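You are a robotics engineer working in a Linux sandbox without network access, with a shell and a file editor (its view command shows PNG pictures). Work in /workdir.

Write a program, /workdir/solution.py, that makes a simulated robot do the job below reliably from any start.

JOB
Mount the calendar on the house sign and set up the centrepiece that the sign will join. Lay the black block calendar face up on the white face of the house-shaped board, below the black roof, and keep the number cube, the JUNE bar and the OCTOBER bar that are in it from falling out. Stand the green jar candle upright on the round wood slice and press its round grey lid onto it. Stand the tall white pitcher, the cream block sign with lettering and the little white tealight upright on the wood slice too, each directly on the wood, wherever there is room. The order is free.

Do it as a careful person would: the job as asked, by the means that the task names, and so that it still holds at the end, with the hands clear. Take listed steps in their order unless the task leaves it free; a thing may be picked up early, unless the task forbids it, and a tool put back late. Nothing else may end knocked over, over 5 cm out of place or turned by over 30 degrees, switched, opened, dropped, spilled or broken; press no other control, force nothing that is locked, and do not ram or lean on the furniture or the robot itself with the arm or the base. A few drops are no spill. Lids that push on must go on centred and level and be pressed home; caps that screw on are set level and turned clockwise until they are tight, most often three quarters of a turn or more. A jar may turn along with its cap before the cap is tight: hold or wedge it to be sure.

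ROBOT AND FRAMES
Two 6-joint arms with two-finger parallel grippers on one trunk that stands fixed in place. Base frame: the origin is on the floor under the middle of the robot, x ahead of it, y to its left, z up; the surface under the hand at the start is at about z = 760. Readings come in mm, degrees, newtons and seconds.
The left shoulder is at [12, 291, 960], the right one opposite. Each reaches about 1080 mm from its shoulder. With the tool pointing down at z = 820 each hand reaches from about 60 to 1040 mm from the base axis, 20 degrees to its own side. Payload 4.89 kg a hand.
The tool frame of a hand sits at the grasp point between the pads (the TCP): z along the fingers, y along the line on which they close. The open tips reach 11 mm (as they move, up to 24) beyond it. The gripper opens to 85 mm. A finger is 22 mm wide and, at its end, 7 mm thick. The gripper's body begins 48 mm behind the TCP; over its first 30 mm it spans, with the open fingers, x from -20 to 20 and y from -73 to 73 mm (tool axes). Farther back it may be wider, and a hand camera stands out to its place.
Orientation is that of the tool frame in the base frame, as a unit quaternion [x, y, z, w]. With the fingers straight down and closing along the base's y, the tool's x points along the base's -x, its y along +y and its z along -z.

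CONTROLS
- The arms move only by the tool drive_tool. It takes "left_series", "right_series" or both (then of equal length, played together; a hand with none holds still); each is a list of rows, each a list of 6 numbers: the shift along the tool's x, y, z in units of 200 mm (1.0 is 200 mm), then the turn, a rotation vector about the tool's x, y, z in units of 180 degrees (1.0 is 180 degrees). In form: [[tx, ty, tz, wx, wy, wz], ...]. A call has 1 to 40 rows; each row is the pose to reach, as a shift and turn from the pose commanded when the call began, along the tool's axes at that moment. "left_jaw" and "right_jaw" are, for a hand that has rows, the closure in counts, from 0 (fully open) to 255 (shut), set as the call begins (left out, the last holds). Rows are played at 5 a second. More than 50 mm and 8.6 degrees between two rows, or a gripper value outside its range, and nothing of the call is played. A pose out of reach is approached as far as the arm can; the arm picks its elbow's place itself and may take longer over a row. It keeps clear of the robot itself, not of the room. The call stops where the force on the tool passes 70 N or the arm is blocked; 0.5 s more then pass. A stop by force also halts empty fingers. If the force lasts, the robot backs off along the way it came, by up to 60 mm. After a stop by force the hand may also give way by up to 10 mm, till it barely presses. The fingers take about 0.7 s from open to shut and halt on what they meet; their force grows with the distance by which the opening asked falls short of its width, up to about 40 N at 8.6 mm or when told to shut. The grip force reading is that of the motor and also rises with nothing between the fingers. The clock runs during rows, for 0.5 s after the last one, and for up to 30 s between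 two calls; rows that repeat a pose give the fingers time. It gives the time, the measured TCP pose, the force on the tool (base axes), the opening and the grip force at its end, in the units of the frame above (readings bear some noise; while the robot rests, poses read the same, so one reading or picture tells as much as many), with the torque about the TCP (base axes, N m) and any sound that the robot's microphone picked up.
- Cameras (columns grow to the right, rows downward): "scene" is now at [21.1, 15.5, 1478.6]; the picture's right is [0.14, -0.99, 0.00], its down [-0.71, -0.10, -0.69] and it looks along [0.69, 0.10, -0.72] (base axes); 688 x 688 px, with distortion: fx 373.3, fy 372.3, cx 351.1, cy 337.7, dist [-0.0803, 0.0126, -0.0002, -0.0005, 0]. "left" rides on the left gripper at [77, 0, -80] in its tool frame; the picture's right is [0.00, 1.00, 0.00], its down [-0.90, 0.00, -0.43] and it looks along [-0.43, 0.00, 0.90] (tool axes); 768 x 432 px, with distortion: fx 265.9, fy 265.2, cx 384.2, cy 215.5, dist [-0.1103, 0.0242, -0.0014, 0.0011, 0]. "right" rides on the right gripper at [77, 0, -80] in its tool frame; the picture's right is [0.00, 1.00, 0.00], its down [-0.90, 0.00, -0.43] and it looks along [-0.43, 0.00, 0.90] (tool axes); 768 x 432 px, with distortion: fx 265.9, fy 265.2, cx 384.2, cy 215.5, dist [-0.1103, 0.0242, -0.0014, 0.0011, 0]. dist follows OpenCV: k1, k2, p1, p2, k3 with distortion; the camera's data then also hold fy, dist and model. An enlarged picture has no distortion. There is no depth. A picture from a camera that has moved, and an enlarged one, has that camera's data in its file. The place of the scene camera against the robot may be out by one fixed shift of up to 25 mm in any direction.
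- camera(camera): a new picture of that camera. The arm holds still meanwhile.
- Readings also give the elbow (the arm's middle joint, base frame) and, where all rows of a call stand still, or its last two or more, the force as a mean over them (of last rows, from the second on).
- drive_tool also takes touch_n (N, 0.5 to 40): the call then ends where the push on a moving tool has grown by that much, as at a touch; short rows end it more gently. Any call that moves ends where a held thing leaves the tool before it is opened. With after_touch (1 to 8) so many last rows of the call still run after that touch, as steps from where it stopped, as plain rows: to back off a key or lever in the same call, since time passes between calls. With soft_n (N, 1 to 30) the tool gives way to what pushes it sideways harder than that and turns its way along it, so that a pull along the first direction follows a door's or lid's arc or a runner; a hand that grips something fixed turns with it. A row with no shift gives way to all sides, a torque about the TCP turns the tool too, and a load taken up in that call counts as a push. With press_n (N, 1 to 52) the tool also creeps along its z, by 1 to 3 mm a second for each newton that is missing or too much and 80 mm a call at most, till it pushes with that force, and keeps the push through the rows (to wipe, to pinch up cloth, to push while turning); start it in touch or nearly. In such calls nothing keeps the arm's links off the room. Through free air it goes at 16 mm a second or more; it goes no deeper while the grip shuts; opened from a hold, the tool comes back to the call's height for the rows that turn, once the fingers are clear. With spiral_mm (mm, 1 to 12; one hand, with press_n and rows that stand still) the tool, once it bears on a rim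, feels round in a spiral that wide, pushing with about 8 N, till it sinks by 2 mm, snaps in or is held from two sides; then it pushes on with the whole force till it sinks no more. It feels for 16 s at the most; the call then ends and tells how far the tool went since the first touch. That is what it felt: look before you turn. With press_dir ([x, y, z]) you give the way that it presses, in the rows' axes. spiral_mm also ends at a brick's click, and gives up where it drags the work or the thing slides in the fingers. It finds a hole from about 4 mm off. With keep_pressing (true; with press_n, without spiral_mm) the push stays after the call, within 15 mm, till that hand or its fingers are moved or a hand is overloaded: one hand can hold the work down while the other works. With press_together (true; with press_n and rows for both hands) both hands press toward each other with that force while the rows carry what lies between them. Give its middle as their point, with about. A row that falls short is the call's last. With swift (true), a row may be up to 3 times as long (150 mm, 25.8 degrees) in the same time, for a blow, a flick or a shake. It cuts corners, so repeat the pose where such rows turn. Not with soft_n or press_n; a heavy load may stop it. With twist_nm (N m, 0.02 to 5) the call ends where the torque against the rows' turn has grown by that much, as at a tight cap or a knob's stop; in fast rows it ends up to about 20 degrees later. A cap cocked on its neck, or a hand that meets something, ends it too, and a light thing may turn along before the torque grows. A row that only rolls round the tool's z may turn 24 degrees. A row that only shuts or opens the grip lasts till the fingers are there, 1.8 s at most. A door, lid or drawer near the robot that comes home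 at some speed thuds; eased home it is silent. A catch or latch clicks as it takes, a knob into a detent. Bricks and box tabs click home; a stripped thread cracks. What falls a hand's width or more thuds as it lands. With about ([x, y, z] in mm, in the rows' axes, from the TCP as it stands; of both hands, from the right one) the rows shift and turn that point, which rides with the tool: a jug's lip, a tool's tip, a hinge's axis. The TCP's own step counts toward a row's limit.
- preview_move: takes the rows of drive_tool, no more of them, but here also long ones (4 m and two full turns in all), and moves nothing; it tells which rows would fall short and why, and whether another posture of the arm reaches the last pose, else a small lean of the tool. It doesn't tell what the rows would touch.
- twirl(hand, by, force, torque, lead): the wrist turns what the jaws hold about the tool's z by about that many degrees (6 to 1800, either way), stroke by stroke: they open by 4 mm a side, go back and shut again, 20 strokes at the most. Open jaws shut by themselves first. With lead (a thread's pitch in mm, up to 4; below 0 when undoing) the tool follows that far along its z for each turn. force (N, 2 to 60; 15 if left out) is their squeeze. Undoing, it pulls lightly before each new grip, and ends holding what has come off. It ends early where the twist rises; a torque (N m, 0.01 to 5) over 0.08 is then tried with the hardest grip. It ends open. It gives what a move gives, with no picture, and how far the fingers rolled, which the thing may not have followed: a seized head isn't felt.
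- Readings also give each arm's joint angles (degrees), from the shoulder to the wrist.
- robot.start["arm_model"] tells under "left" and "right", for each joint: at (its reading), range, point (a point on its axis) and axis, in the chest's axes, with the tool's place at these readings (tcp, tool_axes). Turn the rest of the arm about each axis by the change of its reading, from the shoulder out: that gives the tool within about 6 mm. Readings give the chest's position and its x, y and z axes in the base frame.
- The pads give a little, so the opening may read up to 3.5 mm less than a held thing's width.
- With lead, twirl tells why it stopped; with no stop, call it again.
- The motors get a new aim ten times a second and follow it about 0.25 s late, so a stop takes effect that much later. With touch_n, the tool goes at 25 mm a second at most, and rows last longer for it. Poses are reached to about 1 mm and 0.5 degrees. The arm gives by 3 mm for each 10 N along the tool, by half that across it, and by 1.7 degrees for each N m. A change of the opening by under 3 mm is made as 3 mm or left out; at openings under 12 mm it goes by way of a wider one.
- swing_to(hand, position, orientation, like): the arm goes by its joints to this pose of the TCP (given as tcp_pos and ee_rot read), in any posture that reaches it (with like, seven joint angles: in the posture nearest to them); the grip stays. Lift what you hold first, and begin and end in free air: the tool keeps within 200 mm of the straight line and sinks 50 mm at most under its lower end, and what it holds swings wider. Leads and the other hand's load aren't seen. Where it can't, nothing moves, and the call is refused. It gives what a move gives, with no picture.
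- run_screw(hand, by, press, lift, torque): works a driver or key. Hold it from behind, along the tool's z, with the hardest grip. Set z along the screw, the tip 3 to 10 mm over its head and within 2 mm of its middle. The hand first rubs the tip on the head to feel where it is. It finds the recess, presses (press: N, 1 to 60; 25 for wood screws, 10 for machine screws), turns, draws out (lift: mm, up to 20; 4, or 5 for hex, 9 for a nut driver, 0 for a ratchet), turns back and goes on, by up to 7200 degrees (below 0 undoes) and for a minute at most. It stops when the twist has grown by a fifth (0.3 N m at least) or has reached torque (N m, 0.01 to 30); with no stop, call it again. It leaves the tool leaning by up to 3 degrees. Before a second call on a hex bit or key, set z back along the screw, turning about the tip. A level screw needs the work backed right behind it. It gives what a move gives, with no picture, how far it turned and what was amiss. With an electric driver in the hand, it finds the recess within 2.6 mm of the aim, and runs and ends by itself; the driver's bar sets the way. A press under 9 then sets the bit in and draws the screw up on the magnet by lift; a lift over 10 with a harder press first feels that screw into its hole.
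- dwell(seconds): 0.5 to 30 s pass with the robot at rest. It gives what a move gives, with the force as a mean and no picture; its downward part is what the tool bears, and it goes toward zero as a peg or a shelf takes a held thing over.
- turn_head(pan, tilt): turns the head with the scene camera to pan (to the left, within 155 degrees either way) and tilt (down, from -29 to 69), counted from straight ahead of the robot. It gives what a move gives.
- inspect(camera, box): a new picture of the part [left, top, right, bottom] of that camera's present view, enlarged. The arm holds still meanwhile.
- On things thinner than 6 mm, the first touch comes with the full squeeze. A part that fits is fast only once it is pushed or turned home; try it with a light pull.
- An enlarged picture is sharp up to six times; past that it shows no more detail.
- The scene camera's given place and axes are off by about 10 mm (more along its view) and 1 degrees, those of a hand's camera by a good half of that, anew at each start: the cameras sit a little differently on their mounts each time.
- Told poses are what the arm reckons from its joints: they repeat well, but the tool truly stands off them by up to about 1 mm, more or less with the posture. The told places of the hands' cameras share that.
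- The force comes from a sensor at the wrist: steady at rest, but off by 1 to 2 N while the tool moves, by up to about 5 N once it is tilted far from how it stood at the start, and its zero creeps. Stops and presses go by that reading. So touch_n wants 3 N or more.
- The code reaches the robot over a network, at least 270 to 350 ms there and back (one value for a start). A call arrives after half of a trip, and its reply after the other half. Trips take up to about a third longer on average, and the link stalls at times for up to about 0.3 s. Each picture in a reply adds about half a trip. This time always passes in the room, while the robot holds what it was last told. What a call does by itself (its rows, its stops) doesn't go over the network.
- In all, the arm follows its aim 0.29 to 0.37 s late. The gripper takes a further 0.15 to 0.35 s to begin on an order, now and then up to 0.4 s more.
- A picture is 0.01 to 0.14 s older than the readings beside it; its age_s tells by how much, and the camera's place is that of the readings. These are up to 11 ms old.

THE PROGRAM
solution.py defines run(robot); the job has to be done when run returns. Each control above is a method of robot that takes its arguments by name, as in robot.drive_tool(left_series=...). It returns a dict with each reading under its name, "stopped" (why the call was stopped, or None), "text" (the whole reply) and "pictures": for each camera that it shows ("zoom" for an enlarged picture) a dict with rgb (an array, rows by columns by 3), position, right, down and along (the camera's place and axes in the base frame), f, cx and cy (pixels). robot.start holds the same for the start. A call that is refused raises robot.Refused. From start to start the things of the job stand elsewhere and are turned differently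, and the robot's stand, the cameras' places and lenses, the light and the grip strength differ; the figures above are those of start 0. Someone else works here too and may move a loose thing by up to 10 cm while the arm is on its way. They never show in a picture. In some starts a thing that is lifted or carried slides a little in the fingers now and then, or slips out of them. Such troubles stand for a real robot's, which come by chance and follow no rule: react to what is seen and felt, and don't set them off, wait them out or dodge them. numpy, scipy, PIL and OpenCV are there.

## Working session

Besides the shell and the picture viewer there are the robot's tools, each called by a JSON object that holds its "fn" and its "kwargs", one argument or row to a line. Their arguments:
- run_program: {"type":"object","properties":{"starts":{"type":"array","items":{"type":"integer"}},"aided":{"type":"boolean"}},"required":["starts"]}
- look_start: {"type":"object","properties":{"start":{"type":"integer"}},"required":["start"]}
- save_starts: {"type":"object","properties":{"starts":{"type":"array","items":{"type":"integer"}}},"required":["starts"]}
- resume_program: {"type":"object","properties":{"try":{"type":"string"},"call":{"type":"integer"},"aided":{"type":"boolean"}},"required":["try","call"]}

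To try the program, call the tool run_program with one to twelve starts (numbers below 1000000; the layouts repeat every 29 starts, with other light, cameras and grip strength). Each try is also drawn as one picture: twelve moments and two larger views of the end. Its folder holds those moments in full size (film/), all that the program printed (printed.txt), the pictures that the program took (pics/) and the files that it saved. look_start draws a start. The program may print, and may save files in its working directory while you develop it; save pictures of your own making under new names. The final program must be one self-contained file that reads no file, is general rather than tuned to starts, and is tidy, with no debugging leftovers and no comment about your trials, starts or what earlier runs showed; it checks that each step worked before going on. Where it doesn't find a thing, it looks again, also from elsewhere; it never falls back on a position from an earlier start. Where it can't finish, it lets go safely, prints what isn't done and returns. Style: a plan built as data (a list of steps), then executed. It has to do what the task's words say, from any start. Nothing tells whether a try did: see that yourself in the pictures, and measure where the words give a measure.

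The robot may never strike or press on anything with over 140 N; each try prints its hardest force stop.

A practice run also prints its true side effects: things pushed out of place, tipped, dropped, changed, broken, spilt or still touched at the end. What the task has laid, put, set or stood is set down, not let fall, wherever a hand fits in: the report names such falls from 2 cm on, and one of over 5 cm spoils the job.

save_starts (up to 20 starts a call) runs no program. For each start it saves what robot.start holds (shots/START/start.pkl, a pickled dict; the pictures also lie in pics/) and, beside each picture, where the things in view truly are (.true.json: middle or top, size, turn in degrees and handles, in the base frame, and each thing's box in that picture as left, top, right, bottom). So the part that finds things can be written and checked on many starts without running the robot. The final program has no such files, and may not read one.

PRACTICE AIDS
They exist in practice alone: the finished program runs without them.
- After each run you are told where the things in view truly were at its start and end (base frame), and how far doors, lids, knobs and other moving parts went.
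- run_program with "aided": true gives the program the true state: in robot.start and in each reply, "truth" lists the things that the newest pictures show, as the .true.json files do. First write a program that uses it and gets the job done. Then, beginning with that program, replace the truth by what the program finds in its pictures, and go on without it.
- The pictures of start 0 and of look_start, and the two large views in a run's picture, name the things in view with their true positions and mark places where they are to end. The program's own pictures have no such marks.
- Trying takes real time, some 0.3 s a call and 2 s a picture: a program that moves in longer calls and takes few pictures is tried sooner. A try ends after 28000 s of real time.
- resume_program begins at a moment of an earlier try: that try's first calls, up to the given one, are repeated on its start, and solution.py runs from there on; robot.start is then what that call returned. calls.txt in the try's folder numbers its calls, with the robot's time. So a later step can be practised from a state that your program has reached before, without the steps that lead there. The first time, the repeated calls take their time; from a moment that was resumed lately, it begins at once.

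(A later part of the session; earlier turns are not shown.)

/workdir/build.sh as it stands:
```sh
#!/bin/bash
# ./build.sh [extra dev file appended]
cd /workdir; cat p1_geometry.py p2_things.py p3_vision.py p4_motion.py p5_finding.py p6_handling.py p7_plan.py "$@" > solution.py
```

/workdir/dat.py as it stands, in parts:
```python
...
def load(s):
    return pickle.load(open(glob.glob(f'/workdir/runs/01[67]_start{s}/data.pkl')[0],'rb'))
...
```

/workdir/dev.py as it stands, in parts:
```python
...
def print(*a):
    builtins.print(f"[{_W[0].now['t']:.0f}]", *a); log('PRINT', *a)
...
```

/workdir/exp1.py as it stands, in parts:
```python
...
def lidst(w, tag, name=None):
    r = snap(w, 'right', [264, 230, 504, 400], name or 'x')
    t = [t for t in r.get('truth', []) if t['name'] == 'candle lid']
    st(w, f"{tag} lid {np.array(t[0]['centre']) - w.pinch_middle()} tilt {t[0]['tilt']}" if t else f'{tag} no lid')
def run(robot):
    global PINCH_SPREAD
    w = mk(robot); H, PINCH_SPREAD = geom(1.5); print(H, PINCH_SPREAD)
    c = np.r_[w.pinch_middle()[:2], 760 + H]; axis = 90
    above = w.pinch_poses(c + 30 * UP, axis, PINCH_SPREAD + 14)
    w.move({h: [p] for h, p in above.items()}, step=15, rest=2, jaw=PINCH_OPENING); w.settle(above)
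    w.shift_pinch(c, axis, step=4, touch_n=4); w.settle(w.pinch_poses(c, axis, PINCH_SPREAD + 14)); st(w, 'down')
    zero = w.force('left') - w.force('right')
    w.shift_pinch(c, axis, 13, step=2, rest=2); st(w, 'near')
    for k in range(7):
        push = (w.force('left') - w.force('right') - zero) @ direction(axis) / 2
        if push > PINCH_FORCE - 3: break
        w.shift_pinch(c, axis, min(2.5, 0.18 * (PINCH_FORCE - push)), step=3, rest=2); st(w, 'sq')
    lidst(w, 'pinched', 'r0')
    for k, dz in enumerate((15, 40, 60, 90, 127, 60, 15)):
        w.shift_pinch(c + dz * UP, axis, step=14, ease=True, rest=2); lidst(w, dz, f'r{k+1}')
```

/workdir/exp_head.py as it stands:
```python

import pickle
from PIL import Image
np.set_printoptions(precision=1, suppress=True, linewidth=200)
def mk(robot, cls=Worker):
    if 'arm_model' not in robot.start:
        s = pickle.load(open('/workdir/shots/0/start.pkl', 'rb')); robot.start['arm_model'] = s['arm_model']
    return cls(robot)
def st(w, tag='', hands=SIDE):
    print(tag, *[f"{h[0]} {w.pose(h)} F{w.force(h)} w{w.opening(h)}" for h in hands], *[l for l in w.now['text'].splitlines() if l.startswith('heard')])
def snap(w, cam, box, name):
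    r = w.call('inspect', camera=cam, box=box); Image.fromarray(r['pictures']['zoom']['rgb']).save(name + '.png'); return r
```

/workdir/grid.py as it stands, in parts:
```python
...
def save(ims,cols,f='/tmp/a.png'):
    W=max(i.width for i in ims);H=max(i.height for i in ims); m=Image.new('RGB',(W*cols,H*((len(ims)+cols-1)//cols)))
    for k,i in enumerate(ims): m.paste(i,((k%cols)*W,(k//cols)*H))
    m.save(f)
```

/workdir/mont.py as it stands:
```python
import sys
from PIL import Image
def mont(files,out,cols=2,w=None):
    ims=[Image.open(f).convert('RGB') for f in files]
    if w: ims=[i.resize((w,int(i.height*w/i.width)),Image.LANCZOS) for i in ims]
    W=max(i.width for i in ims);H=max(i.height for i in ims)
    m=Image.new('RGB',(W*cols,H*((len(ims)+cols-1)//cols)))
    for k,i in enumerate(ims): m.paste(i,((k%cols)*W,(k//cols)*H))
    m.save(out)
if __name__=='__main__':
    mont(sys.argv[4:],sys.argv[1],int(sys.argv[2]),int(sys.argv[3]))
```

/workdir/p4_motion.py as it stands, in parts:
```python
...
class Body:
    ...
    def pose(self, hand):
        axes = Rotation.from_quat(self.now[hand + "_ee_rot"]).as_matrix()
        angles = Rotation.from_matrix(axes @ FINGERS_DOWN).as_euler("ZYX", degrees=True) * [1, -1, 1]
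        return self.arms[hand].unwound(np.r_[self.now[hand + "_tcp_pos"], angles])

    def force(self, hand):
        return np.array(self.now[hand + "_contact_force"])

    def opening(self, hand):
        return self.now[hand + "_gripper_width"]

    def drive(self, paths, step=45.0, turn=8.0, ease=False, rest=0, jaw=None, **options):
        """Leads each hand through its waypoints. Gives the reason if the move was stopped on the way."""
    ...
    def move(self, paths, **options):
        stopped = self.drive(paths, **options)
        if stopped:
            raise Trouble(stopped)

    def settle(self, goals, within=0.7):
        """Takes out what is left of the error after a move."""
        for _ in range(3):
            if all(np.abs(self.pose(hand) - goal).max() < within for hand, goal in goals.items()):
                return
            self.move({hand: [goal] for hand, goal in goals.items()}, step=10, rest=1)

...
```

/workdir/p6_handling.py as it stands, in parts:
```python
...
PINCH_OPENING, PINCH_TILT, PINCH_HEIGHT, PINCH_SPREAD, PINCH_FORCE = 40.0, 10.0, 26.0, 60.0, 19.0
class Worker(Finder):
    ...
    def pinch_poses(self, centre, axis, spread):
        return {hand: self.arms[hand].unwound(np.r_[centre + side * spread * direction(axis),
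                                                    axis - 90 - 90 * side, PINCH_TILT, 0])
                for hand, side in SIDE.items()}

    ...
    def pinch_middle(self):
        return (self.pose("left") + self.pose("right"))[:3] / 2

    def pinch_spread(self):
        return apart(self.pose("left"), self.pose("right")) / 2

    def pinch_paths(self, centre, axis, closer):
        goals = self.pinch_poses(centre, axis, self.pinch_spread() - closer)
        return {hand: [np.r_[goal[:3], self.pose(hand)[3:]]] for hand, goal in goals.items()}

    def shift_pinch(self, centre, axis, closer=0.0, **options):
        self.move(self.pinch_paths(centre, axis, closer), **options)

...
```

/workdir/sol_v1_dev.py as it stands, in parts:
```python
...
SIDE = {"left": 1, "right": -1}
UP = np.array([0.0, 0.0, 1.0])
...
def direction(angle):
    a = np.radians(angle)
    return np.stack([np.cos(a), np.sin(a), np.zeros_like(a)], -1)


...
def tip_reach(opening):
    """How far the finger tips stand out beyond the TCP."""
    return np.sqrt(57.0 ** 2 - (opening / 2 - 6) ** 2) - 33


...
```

{"fn": "resume_program", "kwargs": {
  "try": "020_start204",
  "call": 170,
  "aided": true
}}

```text
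start 204: the program crashed; ended at 402 s after 14 calls; force stops 0; side effects: none; picture: runs/022_start204/film.png
truly, at the start (base frame, mm): block calendar middle [998.0, 103.0, 777.0], turned -137.0 degrees; house sign front top [1015.0, -87.0, 765.0], turned -102.0 degrees; jar candle middle [700.0, -240.0, 804.0], turned -90.0 degrees; wood slice top [670.0, 20.0, 785.0], turned -90.0 degrees; white pitcher middle [659.0, 449.0, 890.0], turned 97.0 degrees; block sign middle [655.0, -452.0, 797.0], turned -158.0 degrees; tealight middle [828.0, -191.0, 768.0], turned 118.0 degrees; candle lid middle [560.0, -240.0, 767.0], turned -90.0 degrees; wood slice middle [673.0, 20.0, 772.0], turned -90.0 degrees; glue gun trigger middle [915.0, -378.0, 776.0], turned to -0.0 degrees (shut 0.0, open 17.0); glue gun middle [913.0, -389.0, 776.0], turned -67.0 degrees; glue gun cord middle [835.0, -559.0, 768.0]; loaded glue stick middle [934.0, -262.0, 776.0], slid to 0.0 (shut 0.0, open 126.0); wood offcut middle [819.0, 141.0, 764.0], turned -105.0 degrees
truly, at the end (base frame, mm): block calendar middle [1017.0, -88.0, 782.0], turned -103.0 degrees; house sign front top [1015.0, -87.0, 765.0], turned -102.0 degrees; jar candle middle [706.0, -53.0, 829.0], turned -90.0 degrees; wood slice top [670.0, 20.0, 785.0], turned -90.0 degrees; white pitcher middle [659.0, 449.0, 890.0], turned 97.0 degrees; block sign middle [589.0, 43.0, 822.0], turned -90.0 degrees; tealight middle [605.0, -67.0, 793.0], turned 119.0 degrees; candle lid middle [563.0, -240.0, 828.0], turned -84.0 degrees; wood slice middle [673.0, 20.0, 772.0], turned -90.0 degrees; glue gun trigger middle [915.0, -378.0, 776.0], turned to -0.0 degrees (shut 0.0, open 17.0);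 loaded glue stick middle [934.0, -262.0, 776.0], slid to 0.0 (shut 0.0, open 126.0); glue gun middle [913.0, -389.0, 776.0], turned -67.0 degrees; month bar middle [919.0, -68.0, 765.0], turned 87.0 degrees; glue gun cord middle [835.0, -559.0, 768.0]; wood offcut middle [819.0, 141.0, 764.0], turned -105.0 degrees; low digit cube middle [970.0, -58.0, 782.0], turned -103.0 degrees
truly, parts that move: glue gun trigger turns from 0 (shut) to 17 (open) degrees: -0 at the start, -0 to -0 on the way, -0 at the end; loaded glue stick slides from 0 (shut) to 126 (open) mm: 0 at the start, 0 to 0 on the way, 0 at the end; outlet switch turns from -9 (shut) to 9 (open) degrees: 9 at the start, 9 to 9 on the way, 9 at the end
20.77496857191314 53.028099527254426
down l [ 561.3 -173.1  781.   -90.     6.     0.2] F[ 0.6  0.  -0.1] w62.4 r [ 561.2 -306.4  781.2   90.2    6.4    0.1] F[0.3 0.4 0.2] w62.4
near l [ 560.8 -186.4  781.5  -90.1    6.     0.2] F[ 1.1  0.  -0.4] w62.4 r [ 561.  -293.8  780.7   90.2    6.4    0.1] F[ 0.4 -0.1  0.1] w62.4
sq l [ 561.  -187.6  780.4  -90.2    5.9    0.1] F[-0.1  3.7  0.3] w62.4 r [ 561.3 -291.9  780.6   90.2    6.3    0.2] F[ 1.5 -4.1  0.4] w62.7
sq l [ 560.7 -188.3  780.4  -90.3    5.6   -0.1] F[-1.  11.1  1. ] w63.4 r [ 561.1 -291.7  780.8   90.     6.     0. ] F[  2.2 -10.5  -0.6] w63.4
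sq l [ 560.6 -188.   780.4  -90.2    5.3    0. ] F[-0.8 17.   0.6] w63.7 r [ 561.1 -290.5  780.7   89.8    5.7    0. ] F[  2.5 -16.7   0.8] w63.7
sq l [ 561.3 -188.9  780.1  -90.5    5.2   -0.1] F[-1.7 24.6  2.9] w64.0 r [ 561.6 -290.8  781.8   89.9    5.3   -0.2] F[  2.2 -24.    0.2] w63.7
sq l [ 561.1 -189.1  780.2  -90.4    5.    -0.3] F[-2.9 27.7  1. ] w64.0 r [ 561.4 -291.1  780.9   89.9    5.2   -0.3] F[  4.2 -26.8   1. ] w63.7
pinched lid [ -0.2   0.1 -13.5] tilt 0 l [ 561.1 -189.1  780.2  -90.4    5.    -0.3] F[-2.9 27.7  1. ] w64.0 r [ 561.4 -291.1  780.9   89.9    5.2   -0.3] F[  4.2 -26.8   1. ] w63.7
15 lid [ -0.    0.6 -13.2] tilt 1 l [ 561.1 -188.6  795.4  -90.4    5.    -0.3] F[-3.  25.2 -1.5] w63.7 r [ 561.  -290.6  795.    89.7    5.3   -0.4] F[  4.8 -25.4   0. ] w63.7
40 lid [  0.7  -0.  -13. ] tilt 2 l [ 560.4 -188.8  821.8  -90.2    5.1   -0.2] F[-2.3 24.6  0.6] w63.7 r [ 560.3 -291.1  820.2   89.7    5.3   -0.4] F[  3.2 -24.6  -1.8] w63.7
Traceback (most recent call last):
  File "solution.py", line 1135, in run
    w.shift_pinch(c + dz * UP, axis, step=14, ease=True, rest=2); lidst(w, dz, f'r{k+1}')
    ~~~~~~~~~~~~~^^^^^^^^^^^^^^^^^^^^^^^^^^^^^^^^^^^^^^^^^^^^^^^
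  File "solution.py", line 931, in shift_pinch
    self.move(self.pinch_paths(centre, axis, closer), **options)
    ~~~~~~~~~^^^^^^^^^^^^^^^^^^^^^^^^^^^^^^^^^^^^^^^^^^^^^^^^^^^
  File "solution.py", line 543, in move
    raise Trouble(stopped)
<run_path>.Trouble: stopped in row 5 (right hand): the held thing left the tool; the commanded pose is now the measured one
```

```bash
cd /workdir && python - <<'EOF'
p=open('exp1.py').read()
p=p.replace("""    for k, dz in enumerate((15, 40, 60, 90, 127, 60, 15)):
        w.shift_pinch(c + dz * UP, axis, step=14, ease=True, rest=2); lidst(w, dz, f'r{k+1}')
""","""    for k, dz in enumerate((15, 40, 60, 60, 60, 45, 30)):
        s = w.drive(w.pinch_paths(c + dz * UP, axis, 0), step=14, ease=True, rest=2); lidst(w, f'{dz} {(s or "")[:70]}', f'r{k+1}')
""")
open('exp1.py','w').write(p)
EOF
./build.sh exp_head.py exp1.py
```

```text
(no output)
```

{"fn": "resume_program", "kwargs": {
  "try": "020_start204",
  "call": 170,
  "aided": true
}}

```text
start 204: the program ran to its end; ended at 414 s after 25 calls; force stops 0; side effects: none; picture: runs/023_start204/film.png
truly, at the start (base frame, mm): block calendar middle [998.0, 103.0, 777.0], turned -137.0 degrees; house sign front top [1015.0, -87.0, 765.0], turned -102.0 degrees; jar candle middle [700.0, -240.0, 804.0], turned -90.0 degrees; wood slice top [670.0, 20.0, 785.0], turned -90.0 degrees; white pitcher middle [659.0, 449.0, 890.0], turned 97.0 degrees; block sign middle [655.0, -452.0, 797.0], turned -158.0 degrees; tealight middle [828.0, -191.0, 768.0], turned 118.0 degrees; candle lid middle [560.0, -240.0, 767.0], turned -90.0 degrees; wood slice middle [673.0, 20.0, 772.0], turned -90.0 degrees; glue gun trigger middle [915.0, -378.0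, 776.0], turned to -0.0 degrees (shut 0.0, open 17.0); glue gun middle [913.0, -389.0, 776.0], turned -67.0 degrees; glue gun cord middle [835.0, -559.0, 768.0]; loaded glue stick middle [934.0, -262.0, 776.0], slid to 0.0 (shut 0.0, open 126.0); wood offcut middle [819.0, 141.0, 764.0], turned -105.0 degrees
truly, at the end (base frame, mm): block calendar middle [1017.0, -88.0, 782.0], turned -103.0 degrees; house sign front top [1015.0, -87.0, 765.0], turned -102.0 degrees; jar candle middle [706.0, -53.0, 829.0], turned -90.0 degrees; block sign middle [589.0, 43.0, 822.0], turned -90.0 degrees; tealight middle [605.0, -67.0, 793.0], turned 119.0 degrees; candle lid middle [551.0, -230.0, 767.0], turned -75.0 degrees; wood slice middle [673.0, 20.0, 772.0], turned -90.0 degrees; glue gun trigger middle [915.0, -378.0, 776.0], turned to -0.0 degrees (shut 0.0, open 17.0); loaded glue stick middle [934.0, -262.0, 776.0], slid to 0.0 (shut 0.0, open 126.0); glue gun middle [913.0, -389.0, 776.0], turned -67.0 degrees; month bar middle [919.0, -68.0, 765.0], turned 87.0 degrees; glue gun cord middle [835.0, -559.0, 768.0]; low digit cube middle [970.0, -58.0, 782.0], turned -103.0 degrees; month bar middle [986.0, -79.0, 782.0], turned -105.0 degrees
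truly, parts that move: glue gun trigger turns from 0 (shut) to 17 (open) degrees: -0 at the start, -0 to -0 on the way, -0 at the end; loaded glue stick slides from 0 (shut) to 126 (open) mm: 0 at the start, 0 to 0 on the way, 0 at the end
0. ] F[0.6 0.3 0.7] w62.4
near l [ 561.  -185.4  780.5  -90.1    6.1    0.1] F[ 1.   0.6 -0.3] w62.4 r [ 560.8 -294.5  781.1   89.8    5.8    0. ] F[ 0.9  0.4 -0.1] w62.4
sq l [ 561.1 -187.5  780.9  -90.2    5.9    0.1] F[0.4 3.4 0. ] w62.4 r [ 561.  -292.2  780.3   89.9    5.8    0. ] F[ 0.7 -2.5  0.4] w62.7
sq l [ 561.1 -187.9  780.6  -90.3    5.7    0. ] F[-0.1  9.3  1.1] w62.7 r [ 561.3 -291.2  780.7   89.8    5.5   -0.2] F[ 2.2 -9.1 -0.1] w63.4
sq l [ 561.2 -188.5  780.5  -90.3    5.5    0. ] F[-0.2 14.3  2.2] w63.7 r [ 561.2 -291.2  780.8   89.8    5.3   -0.1] F[  3.1 -13.6   0. ] w63.7
sq l [ 561.1 -189.   780.6  -90.1    4.9   -0.3] F[-1.7 21.8  2.4] w64.0 r [ 561.7 -290.7  781.5   89.9    4.8   -0.2] F[  3.7 -21.    0.3] w64.0
sq l [ 560.6 -189.2  780.5  -90.1    4.8   -0.4] F[-3.2 26.5  2. ] w63.7 r [ 560.8 -291.2  781.2   89.8    4.6   -0.4] F[  5.7 -25.5   0. ] w64.0
sq l [ 560.7 -188.6  780.4  -90.1    4.7   -0.6] F[-2.7 27.4  1.4] w63.7 r [ 561.2 -290.2  780.6   89.9    4.5   -0.4] F[  3.7 -27.    0.1] w64.0
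pinched lid [  0.    0.4 -13.5] tilt 0 l [ 560.7 -188.6  780.4  -90.1    4.7   -0.6] F[-2.7 27.4  1.4] w63.7 r [ 561.2 -290.2  780.6   89.9    4.5   -0.4] F[  3.7 -27.    0.1] w64.0
15  lid [  0.    0.2 -12.9] tilt 1 l [ 560.8 -189.3  794.1  -90.1    4.6   -0.6] F[-3.2 26.7 -0.8] w63.7 r [ 561.1 -291.   795.7   89.8    4.5   -0.5] F[  3.8 -26.2  -1.1] w64.0
40  lid [ -0.4   0.5 -12.8] tilt 0 l [ 561.1 -188.4  821.4  -90.1    5.    -0.6] F[-2.7 24.5  0.1] w63.4 r [ 561.6 -290.6  820.3   89.8    4.5   -0.5] F[  3.4 -24.7  -1.6] w63.7
60 stopped in row 5 (right hand): the held thing left the tool; the comma lid [  1.3   0.3 -12. ] tilt 2 l [ 560.7 -190.3  842.   -88.9    5.2   -0.2] F[-0.7  5.2 -0.1] w66.9 r [ 560.6 -290.4  840.    88.5    4.7    0.1] F[ 1.8 -4.9 -0.1] w63.7
60  lid [ -9.8   9.7 -74.1] tilt 0 l [ 561.4 -190.7  841.4  -89.1    5.3   -0.2] F[0.8 0.1 0. ] w62.4 r [ 560.3 -288.7  840.8   89.     4.9   -0.1] F[ 0.1 -0.2  0.4] w62.1
60  lid [-10.    9.7 -74. ] tilt 0 l [ 560.7 -190.5  840.8  -89.1    5.3   -0.2] F[0.7 0.2 0.3] w62.4 r [ 561.3 -288.8  841.1   89.     4.9   -0.1] F[0.8 0.  0.2] w62.1
45  lid [ -9.8   9.7 -58.8] tilt 0 l [ 560.8 -190.6  826.   -89.1    5.3   -0.2] F[0.7 0.1 0.1] w62.4 r [ 560.8 -288.8  825.5   89.     4.9   -0.1] F[0.5 0.5 0.2] w62.1
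30  lid [-10.3   9.8 -43.5] tilt 0 l [ 561.4 -191.   809.9  -89.1    5.3   -0.2] F[0.7 0.2 0.3] w62.4 r [ 561.3 -288.7  811.    89.     4.9   -0.1] F[0.6 0.4 0.7] w62.1
```

```bash
cd /workdir && cat > exp2.py <<'EOF'
def obj(w, hand, name, tag, pic='x'):
    r = snap(w, hand, [100, 60, 668, 432], pic)
    t = [t for t in r.get('truth', []) if t['name'] == name]
    st(w, f"{tag} {np.array(t[0]['centre']) - w.pose(hand)[:3]} yaw {t[0]['yaw'] - w.pose(hand)[3]:.0f} tilt {t[0]['tilt']} T{np.array(w.now[hand + '_wrist_torque']) * 100}" if t else f'{tag} none', [hand])
def run(robot):
    w = mk(robot); a = w.pose('right'); b = np.array([489.3, 92.5, 863.8, -90, 0, 0])
    obj(w, 'right', 'block sign', 0, 'r0')
    for k in range(1, 6):
        s = w.drive({'right': [a + (b - a) * k / 9]}, step=20); obj(w, 'right', 'block sign', f'{k} {(s or "")[:60]}', f'r{k}')
EOF
./build.sh exp_head.py exp2.py
```

```text
(no output)
```

{"fn": "resume_program", "kwargs": {
  "try": "020_start201",
  "call": 86,
  "aided": true
}}

```text
start 201: the program ran to its end; ended at 209 s after 11 calls; force stops 0; side effects: block sign is still touched; picture: runs/024_start201/film.png
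truly, at the start (base frame, mm): block calendar middle [913.0, 184.0, 777.0], turned 179.0 degrees; house sign front top [915.0, -37.0, 765.0], turned -102.0 degrees; jar candle middle [600.0, -190.0, 804.0], turned -90.0 degrees; wood slice top [570.0, 70.0, 785.0], turned -90.0 degrees; white pitcher middle [548.0, 458.0, 890.0], turned 164.0 degrees; block sign middle [502.0, -459.0, 797.0], turned -45.0 degrees; tealight middle [736.0, -157.0, 768.0], turned 118.0 degrees; wood slice middle [573.0, 70.0, 772.0], turned -90.0 degrees; glue gun trigger middle [816.0, -328.0, 776.0], turned to -0.0 degrees (shut 0.0, open 17.0); glue gun middle [813.0, -339.0, 776.0], turned -67.0 degrees; glue gun cord middle [735.0, -509.0, 768.0]; wood offcut middle [719.0, 191.0, 764.0], turned -105.0 degrees; loaded glue stick middle [834.0, -212.0, 776.0], slid to 0.0 (shut 0.0, open 126.0); wood offcut middle [745.0, 243.0, 764.0], turned -50.0 degrees; drip tile middle [909.0, -402.0, 762.0], turned -67.0 degrees; candle lid middle [460.0, -190.0, 767.0], turned -90.0 degrees
truly, at the end (base frame, mm): block calendar middle [920.0, -40.0, 782.0], turned -102.0 degrees; house sign front top [915.0, -37.0, 765.0], turned -102.0 degrees; jar candle middle [600.0, -190.0, 804.0], turned -90.0 degrees; wood slice top [570.0, 70.0, 785.0], turned -90.0 degrees; white pitcher middle [548.0, 458.0, 890.0], turned 164.0 degrees; block sign middle [494.0, -153.0, 813.0], turned -70.0 degrees; tealight middle [736.0, -157.0, 768.0], turned 118.0 degrees; candle lid middle [460.0, -190.0, 767.0], turned -90.0 degrees; wood slice middle [573.0, 70.0, 772.0], turned -90.0 degrees; loaded glue stick middle [834.0, -212.0, 776.0], slid to 0.0 (shut 0.0, open 126.0); month bar middle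 [819.0, -18.0, 765.0], turned 87.0 degrees; glue gun trigger middle [816.0, -328.0, 776.0], turned to -0.0 degrees (shut 0.0, open 17.0); glue gun middle [813.0, -339.0, 776.0], turned -67.0 degrees; low digit cube middle [872.0, -10.0, 782.0], turned -102.0 degrees; month bar middle [888.0, -31.0, 782.0], turned -104.0 degrees; wood offcut middle [719.0, 191.0, 764.0], turned -105.0 degrees
truly, parts that move: glue gun trigger turns from 0 (shut) to 17 (open) degrees: -0 at the start, -0 to -0 on the way, -0 at the end; loaded glue stick slides from 0 (shut) to 126 (open) mm: 0 at the start, 0 to 0 on the way, 0 at the end; outlet switch turns from -9 (shut) to 9 (open) degrees: 9 at the start, 9 to 9 on the way, 9 at the end
0 [ -0.7   0.8 -45.6] yaw 0 tilt 0 T[ 4. -2.  0.] r [ 502.7 -459.8  863.6  -45.2    0.1    0. ] F[-0.3 -0.4 -0.7] w24.8
1  [ -0.8   1.6 -44.6] yaw 0 tilt 0 T[ 9. -1.  1.] r [ 501.8 -398.6  863.6  -50.1   -0.1    0.2] F[-0.1 -0.7 -1.2] w24.8
2  [ -1.2   0.6 -45.3] yaw 0 tilt 0 T[4. 0. 1.] r [ 500.2 -336.6  863.3  -55.2    0.2   -0.2] F[ 0.1 -0.2 -1.2] w24.8
3  [ -1.    0.9 -45.1] yaw 0 tilt 0 T[ 7. -7.  1.] r [ 498.  -275.9  864.1  -60.1    0.1   -0.2] F[-0.4 -0.4 -1.3] w24.8
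4  [ -1.7   0.9 -44.8] yaw 0 tilt 0 T[10. -8.  0.] r [ 496.7 -213.9  863.8  -65.1   -0.2    0.3] F[-0.6 -0.7 -1. ] w24.8
5  [ -1.    0.6 -49.7] yaw 0 tilt 0 T[ 2. -2. -1.] r [ 495.  -153.6  862.7  -70.    -0.1    0.1] F[-0.1 -0.2 -0.4] w24.8
```

```bash
cd /workdir && cat > exp2.py <<'EOF'
def obj(w, hand, name, tag, pic='x'):
    r = snap(w, hand, [100, 60, 668, 432], pic)
    t = [t for t in r.get('truth', []) if t['name'] == name]
    print(f"{w.now['t']:.1f} {tag} {np.array(t[0]['centre']) - w.pose(hand)[:3]} yaw {t[0]['yaw'] - w.pose(hand)[3]:.0f} tilt {t[0]['tilt']} w{w.opening(hand)}" if t else f'{tag} none')
def run(robot):
    w = mk(robot); a = w.pose('right'); b = np.array([495, -190, 863.8, -65, 0, 0])
    obj(w, 'right', 'block sign', 0, 'r0')
    for k in range(1, 9):
        s = w.drive({'right': [b if k % 2 else a]}, step=24, turn=6, ease=True); obj(w, 'right', 'block sign', f'{k} {(s or "")[:60]}', f'r{k}')
        if s: break
EOF
./build.sh exp_head.py exp2.py
```

```text
(no output)
```

{"fn": "resume_program", "kwargs": {
  "try": "020_start201",
  "call": 86,
  "aided": true
}}

```text
start 201: the program ran to its end; ended at 237 s after 17 calls; force stops 0; side effects: block sign is still touched; picture: runs/025_start201/film.png
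truly, at the start (base frame, mm): block calendar middle [913.0, 184.0, 777.0], turned 179.0 degrees; house sign front top [915.0, -37.0, 765.0], turned -102.0 degrees; jar candle middle [600.0, -190.0, 804.0], turned -90.0 degrees; wood slice top [570.0, 70.0, 785.0], turned -90.0 degrees; white pitcher middle [548.0, 458.0, 890.0], turned 164.0 degrees; block sign middle [502.0, -459.0, 797.0], turned -45.0 degrees; tealight middle [736.0, -157.0, 768.0], turned 118.0 degrees; wood slice middle [573.0, 70.0, 772.0], turned -90.0 degrees; glue gun trigger middle [816.0, -328.0, 776.0], turned to -0.0 degrees (shut 0.0, open 17.0); glue gun middle [813.0, -339.0, 776.0], turned -67.0 degrees; glue gun cord middle [735.0, -509.0, 768.0]; wood offcut middle [719.0, 191.0, 764.0], turned -105.0 degrees; loaded glue stick middle [834.0, -212.0, 776.0], slid to 0.0 (shut 0.0, open 126.0); wood offcut middle [745.0, 243.0, 764.0], turned -50.0 degrees; drip tile middle [909.0, -402.0, 762.0], turned -67.0 degrees; candle lid middle [460.0, -190.0, 767.0], turned -90.0 degrees
truly, at the end (base frame, mm): block calendar middle [920.0, -40.0, 782.0], turned -102.0 degrees; house sign front top [915.0, -37.0, 765.0], turned -102.0 degrees; jar candle middle [600.0, -190.0, 804.0], turned -90.0 degrees; wood slice top [570.0, 70.0, 785.0], turned -90.0 degrees; white pitcher middle [548.0, 458.0, 890.0], turned 164.0 degrees; block sign middle [500.0, -458.0, 812.0], turned -45.0 degrees; tealight middle [736.0, -157.0, 768.0], turned 118.0 degrees; glue gun cord middle [735.0, -509.0, 768.0]; candle lid middle [460.0, -190.0, 767.0], turned -90.0 degrees; glue gun trigger middle [816.0, -328.0, 776.0], turned to -0.0 degrees (shut 0.0, open 17.0); glue gun middle [813.0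, -339.0, 776.0], turned -67.0 degrees; glue gun plug middle [830.0, -695.0, 804.0], turned 180.0 degrees; drip tile middle [909.0, -402.0, 762.0], turned -67.0 degrees
truly, parts that move: glue gun trigger turns from 0 (shut) to 17 (open) degrees: -0 at the start, -0 to -0 on the way, -0 at the end; loaded glue stick slides from 0 (shut) to 126 (open) mm: 0 at the start, 0 to 0 on the way, 0 at the end
194.8 0 [ -0.7   0.8 -45.6] yaw 0 tilt 0 w24.8
199.9 1  [ -1.5   1.4 -45.2] yaw -0 tilt 1 w24.8
205.1 2  [ -1.6   0.6 -44.7] yaw 0 tilt 0 w24.8
210.2 3  [ -1.    0.8 -45.1] yaw -0 tilt 0 w24.8
215.3 4  [ -1.5   1.1 -45.4] yaw 0 tilt 1 w24.8
220.4 5  [ -1.1   0.7 -45.5] yaw -0 tilt 1 w24.8
225.9 6  [ -1.    0.9 -48. ] yaw 0 tilt 0 w24.8
231.3 7  [ -1.2   1.2 -48.1] yaw -0 tilt 0 w24.8
236.5 8  [ -1.8   1.8 -52. ] yaw 0 tilt 0 w24.8
```

```bash
cd /workdir && cat > exp1.py <<'EOF'
import os
PINCH_OPENING, PINCH_TILT, PINCH_FORCE = 62.0, 6.0, 30.0
def geom(tips):
    reach = tip_reach(PINCH_OPENING); c, s, _ = direction(PINCH_TILT)
    return tips + reach * c + 11 * s, np.sqrt(51**2 - (PINCH_OPENING / 2)**2) + 11 * c + (reach - 3) * s
def lidst(w, tag, name=None):
    T = [(np.array(w.now[h + '_wrist_torque']) * 100).round() for h in SIDE]
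    r = snap(w, 'right', [264, 230, 504, 400], name or 'x')
    t = [t for t in r.get('truth', []) if t['name'] == 'candle lid']
    st(w, f"{tag} lid {np.array(t[0]['centre']) - w.pinch_middle()} tilt {t[0]['tilt']} yaw {t[0]['yaw']} T{T[0]}{T[1]}" if t else f'{tag} no lid')
def sq(w, c, axis, zero):
    for k in range(7):
        push = (w.force('left') - w.force('right') - zero) @ direction(axis) / 2
        if push > PINCH_FORCE - 3 or w.pinch_spread() < PINCH_SPREAD - 5: break
        w.drive(w.pinch_paths(c, axis, min(4, 0.22 * (PINCH_FORCE - push))), step=4, rest=2)
def run(robot):
    global PINCH_SPREAD
    w = mk(robot); H, PINCH_SPREAD = geom(1.0)
    c = np.r_[w.pinch_middle()[:2], 760 + H]; axis = 90
    above = w.pinch_poses(c + 30 * UP, axis, PINCH_SPREAD + 14)
    w.move({h: [p] for h, p in above.items()}, step=15, rest=2, jaw=PINCH_OPENING); w.settle(above)
    w.shift_pinch(c, axis, step=4, touch_n=4); w.settle(w.pinch_poses(c, axis, PINCH_SPREAD + 14))
    zero = w.force('left') - w.force('right')
    w.shift_pinch(c, axis, 13, step=2, rest=2)
    sq(w, c, axis, zero)
    for k, dz in enumerate((40, 50, 60, 70, 70)):
        s = w.drive(w.pinch_paths(c + dz * UP, axis, 0), step=14, ease=True, rest=2)
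        if s:
            st(w, f'STOP {s[:40]} T{[w.now[h + "_wrist_torque"] for h in SIDE]}'); sq(w, w.pinch_middle(), axis, zero)
        lidst(w, dz, f'r{k+1}')
EOF
./build.sh exp_head.py exp1.py
```

```text
(no output)
```

{"fn": "resume_program", "kwargs": {
  "try": "020_start204",
  "call": 170,
  "aided": true
}}

```text
start 204: the program ran to its end; ended at 411 s after 20 calls; force stops 0; side effects: candle/cap is still touched; picture: runs/026_start204/film.png
truly, at the start (base frame, mm): block calendar middle [998.0, 103.0, 777.0], turned -137.0 degrees; house sign front top [1015.0, -87.0, 765.0], turned -102.0 degrees; jar candle middle [700.0, -240.0, 804.0], turned -90.0 degrees; wood slice top [670.0, 20.0, 785.0], turned -90.0 degrees; white pitcher middle [659.0, 449.0, 890.0], turned 97.0 degrees; block sign middle [655.0, -452.0, 797.0], turned -158.0 degrees; tealight middle [828.0, -191.0, 768.0], turned 118.0 degrees; candle lid middle [560.0, -240.0, 767.0], turned -90.0 degrees; wood slice middle [673.0, 20.0, 772.0], turned -90.0 degrees; glue gun trigger middle [915.0, -378.0, 776.0], turned to -0.0 degrees (shut 0.0, open 17.0); glue gun middle [913.0, -389.0, 776.0], turned -67.0 degrees; glue gun cord middle [835.0, -559.0, 768.0]; loaded glue stick middle [934.0, -262.0, 776.0], slid to 0.0 (shut 0.0, open 126.0); wood offcut middle [819.0, 141.0, 764.0], turned -105.0 degrees
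truly, at the end (base frame, mm): block calendar middle [1017.0, -88.0, 782.0], turned -103.0 degrees; house sign front top [1015.0, -87.0, 765.0], turned -102.0 degrees; jar candle middle [706.0, -53.0, 829.0], turned -90.0 degrees; block sign middle [589.0, 43.0, 822.0], turned -90.0 degrees; tealight middle [605.0, -67.0, 793.0], turned 119.0 degrees; candle lid middle [562.0, -242.0, 838.0], turned -78.0 degrees; wood slice middle [673.0, 20.0, 772.0], turned -90.0 degrees; glue gun trigger middle [915.0, -378.0, 776.0], turned to -0.0 degrees (shut 0.0, open 17.0); loaded glue stick middle [934.0, -262.0, 776.0], slid to 0.0 (shut 0.0, open 126.0); glue gun middle [913.0, -389.0, 776.0], turned -67.0 degrees; month bar middle [919.0, -68.0, 765.0], turned 87.0 degrees; glue gun cord middle [835.0, -559.0, 768.0]; wood offcut middle [819.0, 141.0, 764.0], turned -105.0 degrees; low digit cube middle [970.0, -58.0, 782.0], turned -103.0 degrees; month bar middle [986.0, -79.0, 782.0], turned -105.0 degrees
truly, parts that move: glue gun trigger turns from 0 (shut) to 17 (open) degrees: -0 at the start, -0 to -0 on the way, -0 at the end; loaded glue stick slides from 0 (shut) to 126 (open) mm: 0 at the start, 0 to 0 on the way, 0 at the end
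40 lid [  0.7  -0.5 -13.1] tilt 1 yaw -80.0 T[31. 67. -5.][-38. -42.  12.] l [ 560.2 -188.8  818.1  -89.2    4.    -0.4] F[ 1.7 22.7 -0.2] w62.4 r [ 560.4 -290.2  818.1   89.     4.    -0.2] F[ -0.2 -22.5  -1.7] w64.0
50 lid [  1.   -0.4 -13. ] tilt 1 yaw -81.0 T[26.  4. -7.][-32.  11.   7.] l [ 560.9 -188.8  831.3  -89.3    4.    -0.4] F[ 0.7 23.9 -0.7] w62.4 r [ 561.1 -290.3  830.6   89.     4.1   -0.3] F[  0.3 -23.5  -0.9] w63.7
60 lid [  1.1   0.2 -12.9] tilt 0 yaw -81.0 T[26. 38. -7.][-30. -27.   7.] l [ 560.9 -189.5  839.7  -89.4    4.    -0.4] F[ 0.3 23.5 -0.5] w62.4 r [ 560.9 -291.   840.1   88.8    4.1   -0.3] F[  0.3 -23.5  -1.3] w63.7
70 lid [  1.1  -0.3 -13.4] tilt 0 yaw -81.0 T[26. 15. -2.][-31.   2.  -1.] l [ 560.7 -188.9  850.1  -89.2    4.    -0.4] F[ 0.2 22.9 -0.9] w62.4 r [ 561.  -290.5  850.7   89.1    4.    -0.4] F[  0.9 -22.5  -0.6] w63.4
70 lid [  1.2  -2.2 -12.2] tilt 2 yaw -78.0 T[26. 10.  7.][-16.   9. -18.] l [ 560.8 -191.   850.2  -88.9    4.5   -0.2] F[-0.9 15.8 -1.9] w62.7 r [ 560.9 -288.7  850.2   88.6    4.1   -0.2] F[  2.  -16.    0.7] w73.0
```

```bash
cd /workdir && sed -i 's/= 62.0, 6.0, 30.0/= 85.0, 15.0, 20.0/; s/geom(1.0)/geom(2.0)/; s/enumerate((40, 50, 60, 70, 70))/enumerate((0, 15, 40, 50, 60, 70, 70, 40, 70, 40))/' exp1.py && ./build.sh exp_head.py exp1.py
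```

```text
(no output)
```

{"fn": "resume_program", "kwargs": {
  "try": "020_start204",
  "call": 170,
  "aided": true
}}

```text
start 204: the program ran to its end; ended at 414 s after 26 calls; force stops 0; side effects: candle/cap is still touched; picture: runs/027_start204/film.png
truly, at the start (base frame, mm): block calendar middle [998.0, 103.0, 777.0], turned -137.0 degrees; house sign front top [1015.0, -87.0, 765.0], turned -102.0 degrees; jar candle middle [700.0, -240.0, 804.0], turned -90.0 degrees; wood slice top [670.0, 20.0, 785.0], turned -90.0 degrees; white pitcher middle [659.0, 449.0, 890.0], turned 97.0 degrees; block sign middle [655.0, -452.0, 797.0], turned -158.0 degrees; tealight middle [828.0, -191.0, 768.0], turned 118.0 degrees; candle lid middle [560.0, -240.0, 767.0], turned -90.0 degrees; wood slice middle [673.0, 20.0, 772.0], turned -90.0 degrees; glue gun trigger middle [915.0, -378.0, 776.0], turned to -0.0 degrees (shut 0.0, open 17.0); glue gun middle [913.0, -389.0, 776.0], turned -67.0 degrees; glue gun cord middle [835.0, -559.0, 768.0]; loaded glue stick middle [934.0, -262.0, 776.0], slid to 0.0 (shut 0.0, open 126.0); wood offcut middle [819.0, 141.0, 764.0], turned -105.0 degrees
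truly, at the end (base frame, mm): block calendar middle [1017.0, -88.0, 782.0], turned -103.0 degrees; house sign front top [1015.0, -87.0, 765.0], turned -102.0 degrees; jar candle middle [706.0, -53.0, 829.0], turned -90.0 degrees; block sign middle [589.0, 43.0, 822.0], turned -90.0 degrees; tealight middle [605.0, -67.0, 793.0], turned 119.0 degrees; candle lid middle [561.0, -240.0, 807.0], turned -90.0 degrees; wood slice middle [673.0, 20.0, 772.0], turned -90.0 degrees; glue gun trigger middle [915.0, -378.0, 776.0], turned to -0.0 degrees (shut 0.0, open 17.0); loaded glue stick middle [934.0, -262.0, 776.0], slid to 0.0 (shut 0.0, open 126.0); glue gun middle [913.0, -389.0, 776.0], turned -67.0 degrees; month bar middle [919.0, -68.0, 765.0], turned 87.0 degrees; glue gun cord middle [835.0, -559.0, 768.0]; low digit cube middle [970.0, -58.0, 782.0], turned -103.0 degrees; month bar middle [986.0, -79.0, 782.0], turned -105.0 degrees
truly, parts that move: glue gun trigger turns from 0 (shut) to 17 (open) degrees: -0 at the start, -0 to -0 on the way, -0 at the end; loaded glue stick slides from 0 (shut) to 126 (open) mm: 0 at the start, 0 to 0 on the way, 0 at the end
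0 lid [ 0.   0.  -8.4] tilt 0 yaw -90.0 T[12. 21. -5.][-6. 13. -4.] l [ 560.9 -201.4  775.2  -89.9   14.4    0.1] F[ 0.5 18.7  0. ] w86.1 r [ 561.1 -278.6  775.5   89.8   14.8    0. ] F[  1.1 -19.1   1.2] w86.1
15 lid [ 0.5  0.2 -8.6] tilt 0 yaw -90.0 T[ 20.   0. -10.][-11.  25.  -8.] l [ 560.4 -200.7  789.5  -90.1   14.5    0. ] F[-1.1 17.7 -1.1] w86.1 r [ 560.7 -277.7  789.7   89.8   14.8    0. ] F[  2.8 -17.8  -0.3] w86.1
40 lid [ 0.4  0.1 -8. ] tilt 1 yaw -90.0 T[12.  6. -7.][-14.  12. -14.] l [ 560.6 -201.6  815.   -90.1   14.5    0. ] F[-1.8 16.2 -0.9] w86.1 r [ 560.6 -278.5  815.    89.6   14.8    0.1] F[  2.8 -16.   -0.3] w86.1
50 lid [ 0.   0.  -8.6] tilt 1 yaw -90.0 T[12.  7. -8.][-11.  17. -10.] l [ 560.8 -201.5  825.6  -90.1   14.5    0. ] F[-1.2 16.2 -0.7] w86.1 r [ 561.2 -278.5  825.6   89.6   14.8    0.1] F[  2.8 -16.2  -0.9] w86.1
60 lid [ 0.   0.4 -8.5] tilt 1 yaw -90.0 T[ 8. 13. -8.][-15.  15. -14.] l [ 560.9 -201.1  835.6  -90.2   14.5   -0.1] F[-1.5 15.1 -1. ] w86.1 r [ 561.1 -277.8  835.4   89.6   14.8    0.1] F[  3.2 -14.5  -0.9] w86.1
70 lid [-0.  -0.1 -8.7] tilt 1 yaw -90.0 T[ 14.  19. -14.][-11.  13. -16.] l [ 561.  -201.5  844.8  -90.2   14.5   -0.1] F[-2.4 16.4 -0.6] w86.1 r [ 561.1 -278.3  844.6   89.5   14.8    0.1] F[  4.4 -16.4  -1.1] w86.1
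70 lid [ 0.2  0.  -8. ] tilt 0 yaw -90.0 T[ 17. -22. -17.][ -6.  45. -23.] l [ 560.8 -201.7  845.   -90.2   14.5   -0.1] F[-4.2 15.8 -0.8] w86.1 r [ 560.8 -278.4  845.    89.4   14.8    0.1] F[  5.6 -16.4  -1. ] w86.1
40 lid [ 0.2  0.  -8. ] tilt 0 yaw -90.0 T[ 18.  10. -10.][-14.  16. -16.] l [ 560.7 -201.7  815.8  -90.2   14.5   -0.1] F[-2.3 16.1 -0.5] w86.1 r [ 560.8 -278.3  816.2   89.5   14.8    0.1] F[  4.1 -16.2   0.1] w86.1
70 lid [-0.1  0.3 -7.9] tilt 0 yaw -90.0 T[14. 14. -7.][ -9.  12. -17.] l [ 561.1 -201.   844.7  -90.2   14.5   -0.1] F[-1.9 14.8 -0.8] w86.1 r [ 561.1 -277.6  845.    89.5   14.8    0.1] F[  3.5 -14.8  -0.9] w86.1
40 lid [ 0.  -0.1 -8.6] tilt 0 yaw -90.0 T[ 17.   0. -15.][-14.  25. -23.] l [ 561.  -201.6  815.5  -90.2   14.5   -0.1] F[-4.  16.1 -0.6] w86.1 r [ 561.  -278.2  815.7   89.4   14.8    0.1] F[  5.7 -16.3  -0.3] w86.1
```

```bash
cd /workdir && cat runs/027_start204/printed.txt | sed -E 's/ +/ /g; s/\[ /[/g' | head -4; cd runs/027_start204 && python ../../mont.py /tmp/m.png 3 500 r1.png r6.png r10.png
```

```text
0 lid [0. 0. -8.4] tilt 0 yaw -90.0 T[12. 21. -5.][-6. 13. -4.] l [560.9 -201.4 775.2 -89.9 14.4 0.1] F[0.5 18.7 0. ] w86.1 r [561.1 -278.6 775.5 89.8 14.8 0. ] F[1.1 -19.1 1.2] w86.1
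15 lid [0.5 0.2 -8.6] tilt 0 yaw -90.0 T[20. 0. -10.][-11. 25. -8.] l [560.4 -200.7 789.5 -90.1 14.5 0. ] F[-1.1 17.7 -1.1] w86.1 r [560.7 -277.7 789.7 89.8 14.8 0. ] F[2.8 -17.8 -0.3] w86.1
40 lid [0.4 0.1 -8. ] tilt 1 yaw -90.0 T[12. 6. -7.][-14. 12. -14.] l [560.6 -201.6 815. -90.1 14.5 0. ] F[-1.8 16.2 -0.9] w86.1 r [560.6 -278.5 815. 89.6 14.8 0.1] F[2.8 -16. -0.3] w86.1
50 lid [0. 0. -8.6] tilt 1 yaw -90.0 T[12. 7. -8.][-11. 17. -10.] l [560.8 -201.5 825.6 -90.1 14.5 0. ] F[-1.2 16.2 -0.7] w86.1 r [561.2 -278.5 825.6 89.6 14.8 0.1] F[2.8 -16.2 -0.9] w86.1
```

View /tmp/m.png

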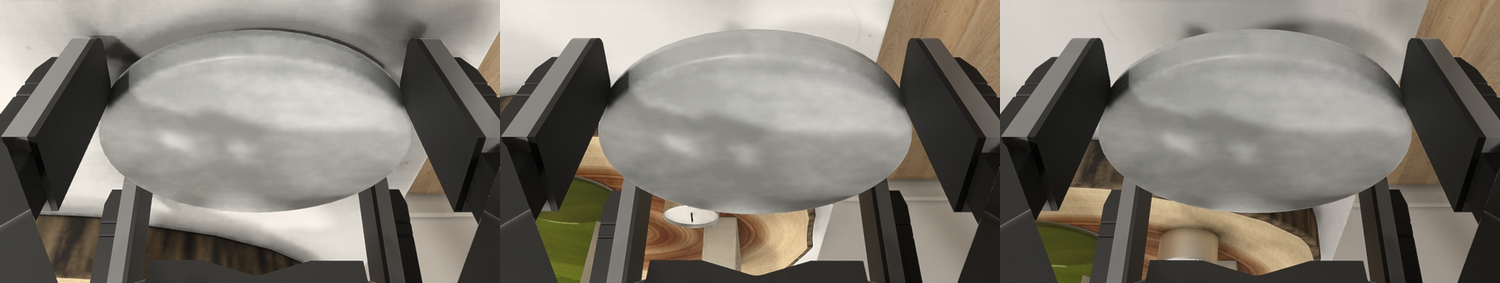

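```bash
cd /workdir; grep -E "tealight" runs/020_start201/log.txt | sed -E 's/ +/ /g' | cut -c1-120 | head -12; grep -E "locate jar|TRANSFER jar" runs/020_start200/log.txt | sed -E 's/ +/ /g' | cut -c1-130 | sed -n 4,12p; grep -B7 -A3 "PRINT stand the pitcher" runs/020_start202/log.txt | sed -E 's/ +/ /g' | cut -c1-150;  grep "locate pitcher" runs/020_start202/log.txt | sed -E 's/ +/ /g' | cut -c1-150
```

```text
[ 114.0 #54] locate tealight pic 25 0.93 [ 737.3 -158.4 760. 0. ] near [ 766. -180. 760. 0.]
[ 311.1 #129] locate tealight pic 45 0.93 [ 736.7 -157.9 760. 0. ] near [ 737.3 -158.4 760. 0. ]
[ 311.1 #129] TRANSFER tealight left [ 736.7 -157.9 786.5 -45. 0. 0. ] -> [584.1 114.4 811.5 -45. 0. 0. ] w 38 z 45
[ 321.6 #132] check tealight pic 46 0.10 [-0.2 1. 0. 0. ]
[ 321.6 #132] PRINT stand the tealight on the wood slice: the tealight is no longer where it was
[ 333.9 #137] locate tealight pic 48 0.88 [ 736.9 -157.8 760. 0. ] near [ 736.7 -157.9 760. 0. ]
[ 333.9 #137] TRANSFER tealight left [ 736.9 -157.8 786.5 -45. 0. 0. ] -> [584.2 114.4 811.5 -45. 0. 0. ] w 38 z 45
[ 344.4 #140] check tealight pic 49 0.13 [-0.8 0.7 0. 0. ]
[ 344.4 #140] PRINT stand the tealight on the wood slice: the tealight is no longer where it was
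[ 357.6 #145] locate tealight pic 51 0.94 [ 736.7 -157.5 760. 0. ] near [ 736.9 -157.8 760. 0. ]
[ 357.6 #145] TRANSFER tealight left [ 736.7 -157.5 786.5 -45. 0. 0. ] -> [584.5 114.2 811.5 -45. 0. 0. ] w 38 z 45
[ 368.0 #148] check tealight pic 52 0.19 [-0.6 0.3 0. 0. ]
[ 605.3 #289] locate jar pic 118 0.00 [656.4 -47.1 785. -0.1] near [656.4 -47.1 785. -0.1]
[ 618.2 #296] locate jar pic 122 1.00 [ 607.6 -239.2 760. 0. ] near [ 631. -240. 760. 0.]
[ 618.2 #296] TRANSFER jar right [ 607.6 -287.2 849.4 0. 0. 0. ] -> [649.7 -63. 874.4 -0. 0. 0. ] w 5 z 45
[ 653.1 #311] locate jar pic 125 0.99 [650. -16.8 785. 0. ] near [650.5 -15.9 785. -0. ]
[ 805.3 #391] locate jar pic 163 0.99 [649.9 -17. 785. 0. ] near [650. -16.8 785. 0. ]
[ 388.5 #182] drive 6 {'left_jaw': 135} l [ 512.4 496.9 1059.5 75.9 -0.2 -6.1] F[ 0.2 0. -0.1] w40.1 
[ 392.3 #183] drive 14 {'touch_n': 4} l [ 518.6 495.2 1005. 75.9 -0.2 -6.1] F[ 0.7 -0.5 0. ] w40.1 
[ 395.0 #184] drive 5 {'left_jaw': 255} l [ 518.6 495. 1005.2 75.9 0.3 -5.9] F[ 1. -0.4 0.6] w6.1 
[ 397.2 #185] drive 6 {} l [ 519.2 494.8 1050.3 75.9 -0.2 -5.7] F[ 0.3 0.1 -3.7] w6.1 
[ 401.1 #186] drive 26 {} l [ 573.4 300.2 1050.2 60. 0.2 -6.1] F[ 0.6 0.4 -0.5] w0.0 stopped in row 15 (left hand): the held thing left the tool; the 
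[ 404.2 #187] drive 5 {'left_jaw': 135} l [ 573.4 300.3 1050.4 59.9 0.2 -6.2] F[ 0.5 0.1 -0.3] w40.1 
[ 406.4 #188] drive 6 {} l [ 564. 305.8 1149.2 59.9 0.2 -6.3] F[ 0. -0.7 -0.1] w40.1 
[ 406.4 #188] PRINT stand the pitcher on the wood slice: stopped in row 15 (left hand): the held thing left the tool; the commanded pose is now the me
[ 410.1 #189] drive 13 {'left_jaw': 0} l [ 680.9 -8.7 1108.3 -24.1 -7.3 -0. ] F[ 0.1 -0.8 1. ] w85.1 
[ 410.1 #190] locate slice pic 57 0.89 [620.1 19.9 760. 269.6] near [620.1 19.2 760. 269.9]
[ 413.2 #191] drive 7 {'left_jaw': 0} l [ 680.4 277.1 1190.9 -1. -6.7 -0.2] F[ 0.7 -0.5 0.8] w85.1 
[ 71.4 #39] locate pitcher pic 18 0.85 [561.9 484.1 760. 348. ] near [568. 498. 760. 345.]
[ 381.1 #179] locate pitcher pic 55 0.84 [562.2 484.2 760. 346. ] near [561.9 484.1 760. 348. ]
[ 413.2 #192] locate pitcher pic 58 0.93 [589.7 308.3 760. 1. ] near [612.4 277.7 760. -30. ]
[ 448.1 #206] locate pitcher pic 61 0.86 [652.9 90.4 785. 17.3] near [655.5 90.3 785. 15.1]
[ 502.1 #232] locate pitcher pic 73 0.85 [652.8 90. 785. 16.9] near [652.9 90.4 785. 17.3]
```

```bash
cd /workdir && python - <<'EOF'
import pickle
from PIL import Image
ims=[]
for run,k in (('020_start201',46),('020_start200',37),('020_start200',36)):
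    P,F=pickle.load(open(f'runs/{run}/pics.pkl','rb')); Image.fromarray(P[k-1][2]['rgb']).save(f'/tmp/p{len(ims)}.png'); ims.append(k)
EOF
python mont.py /tmp/m.png 3 560 /tmp/p0.png /tmp/p1.png /tmp/p2.png
```

```text
(no output)
```

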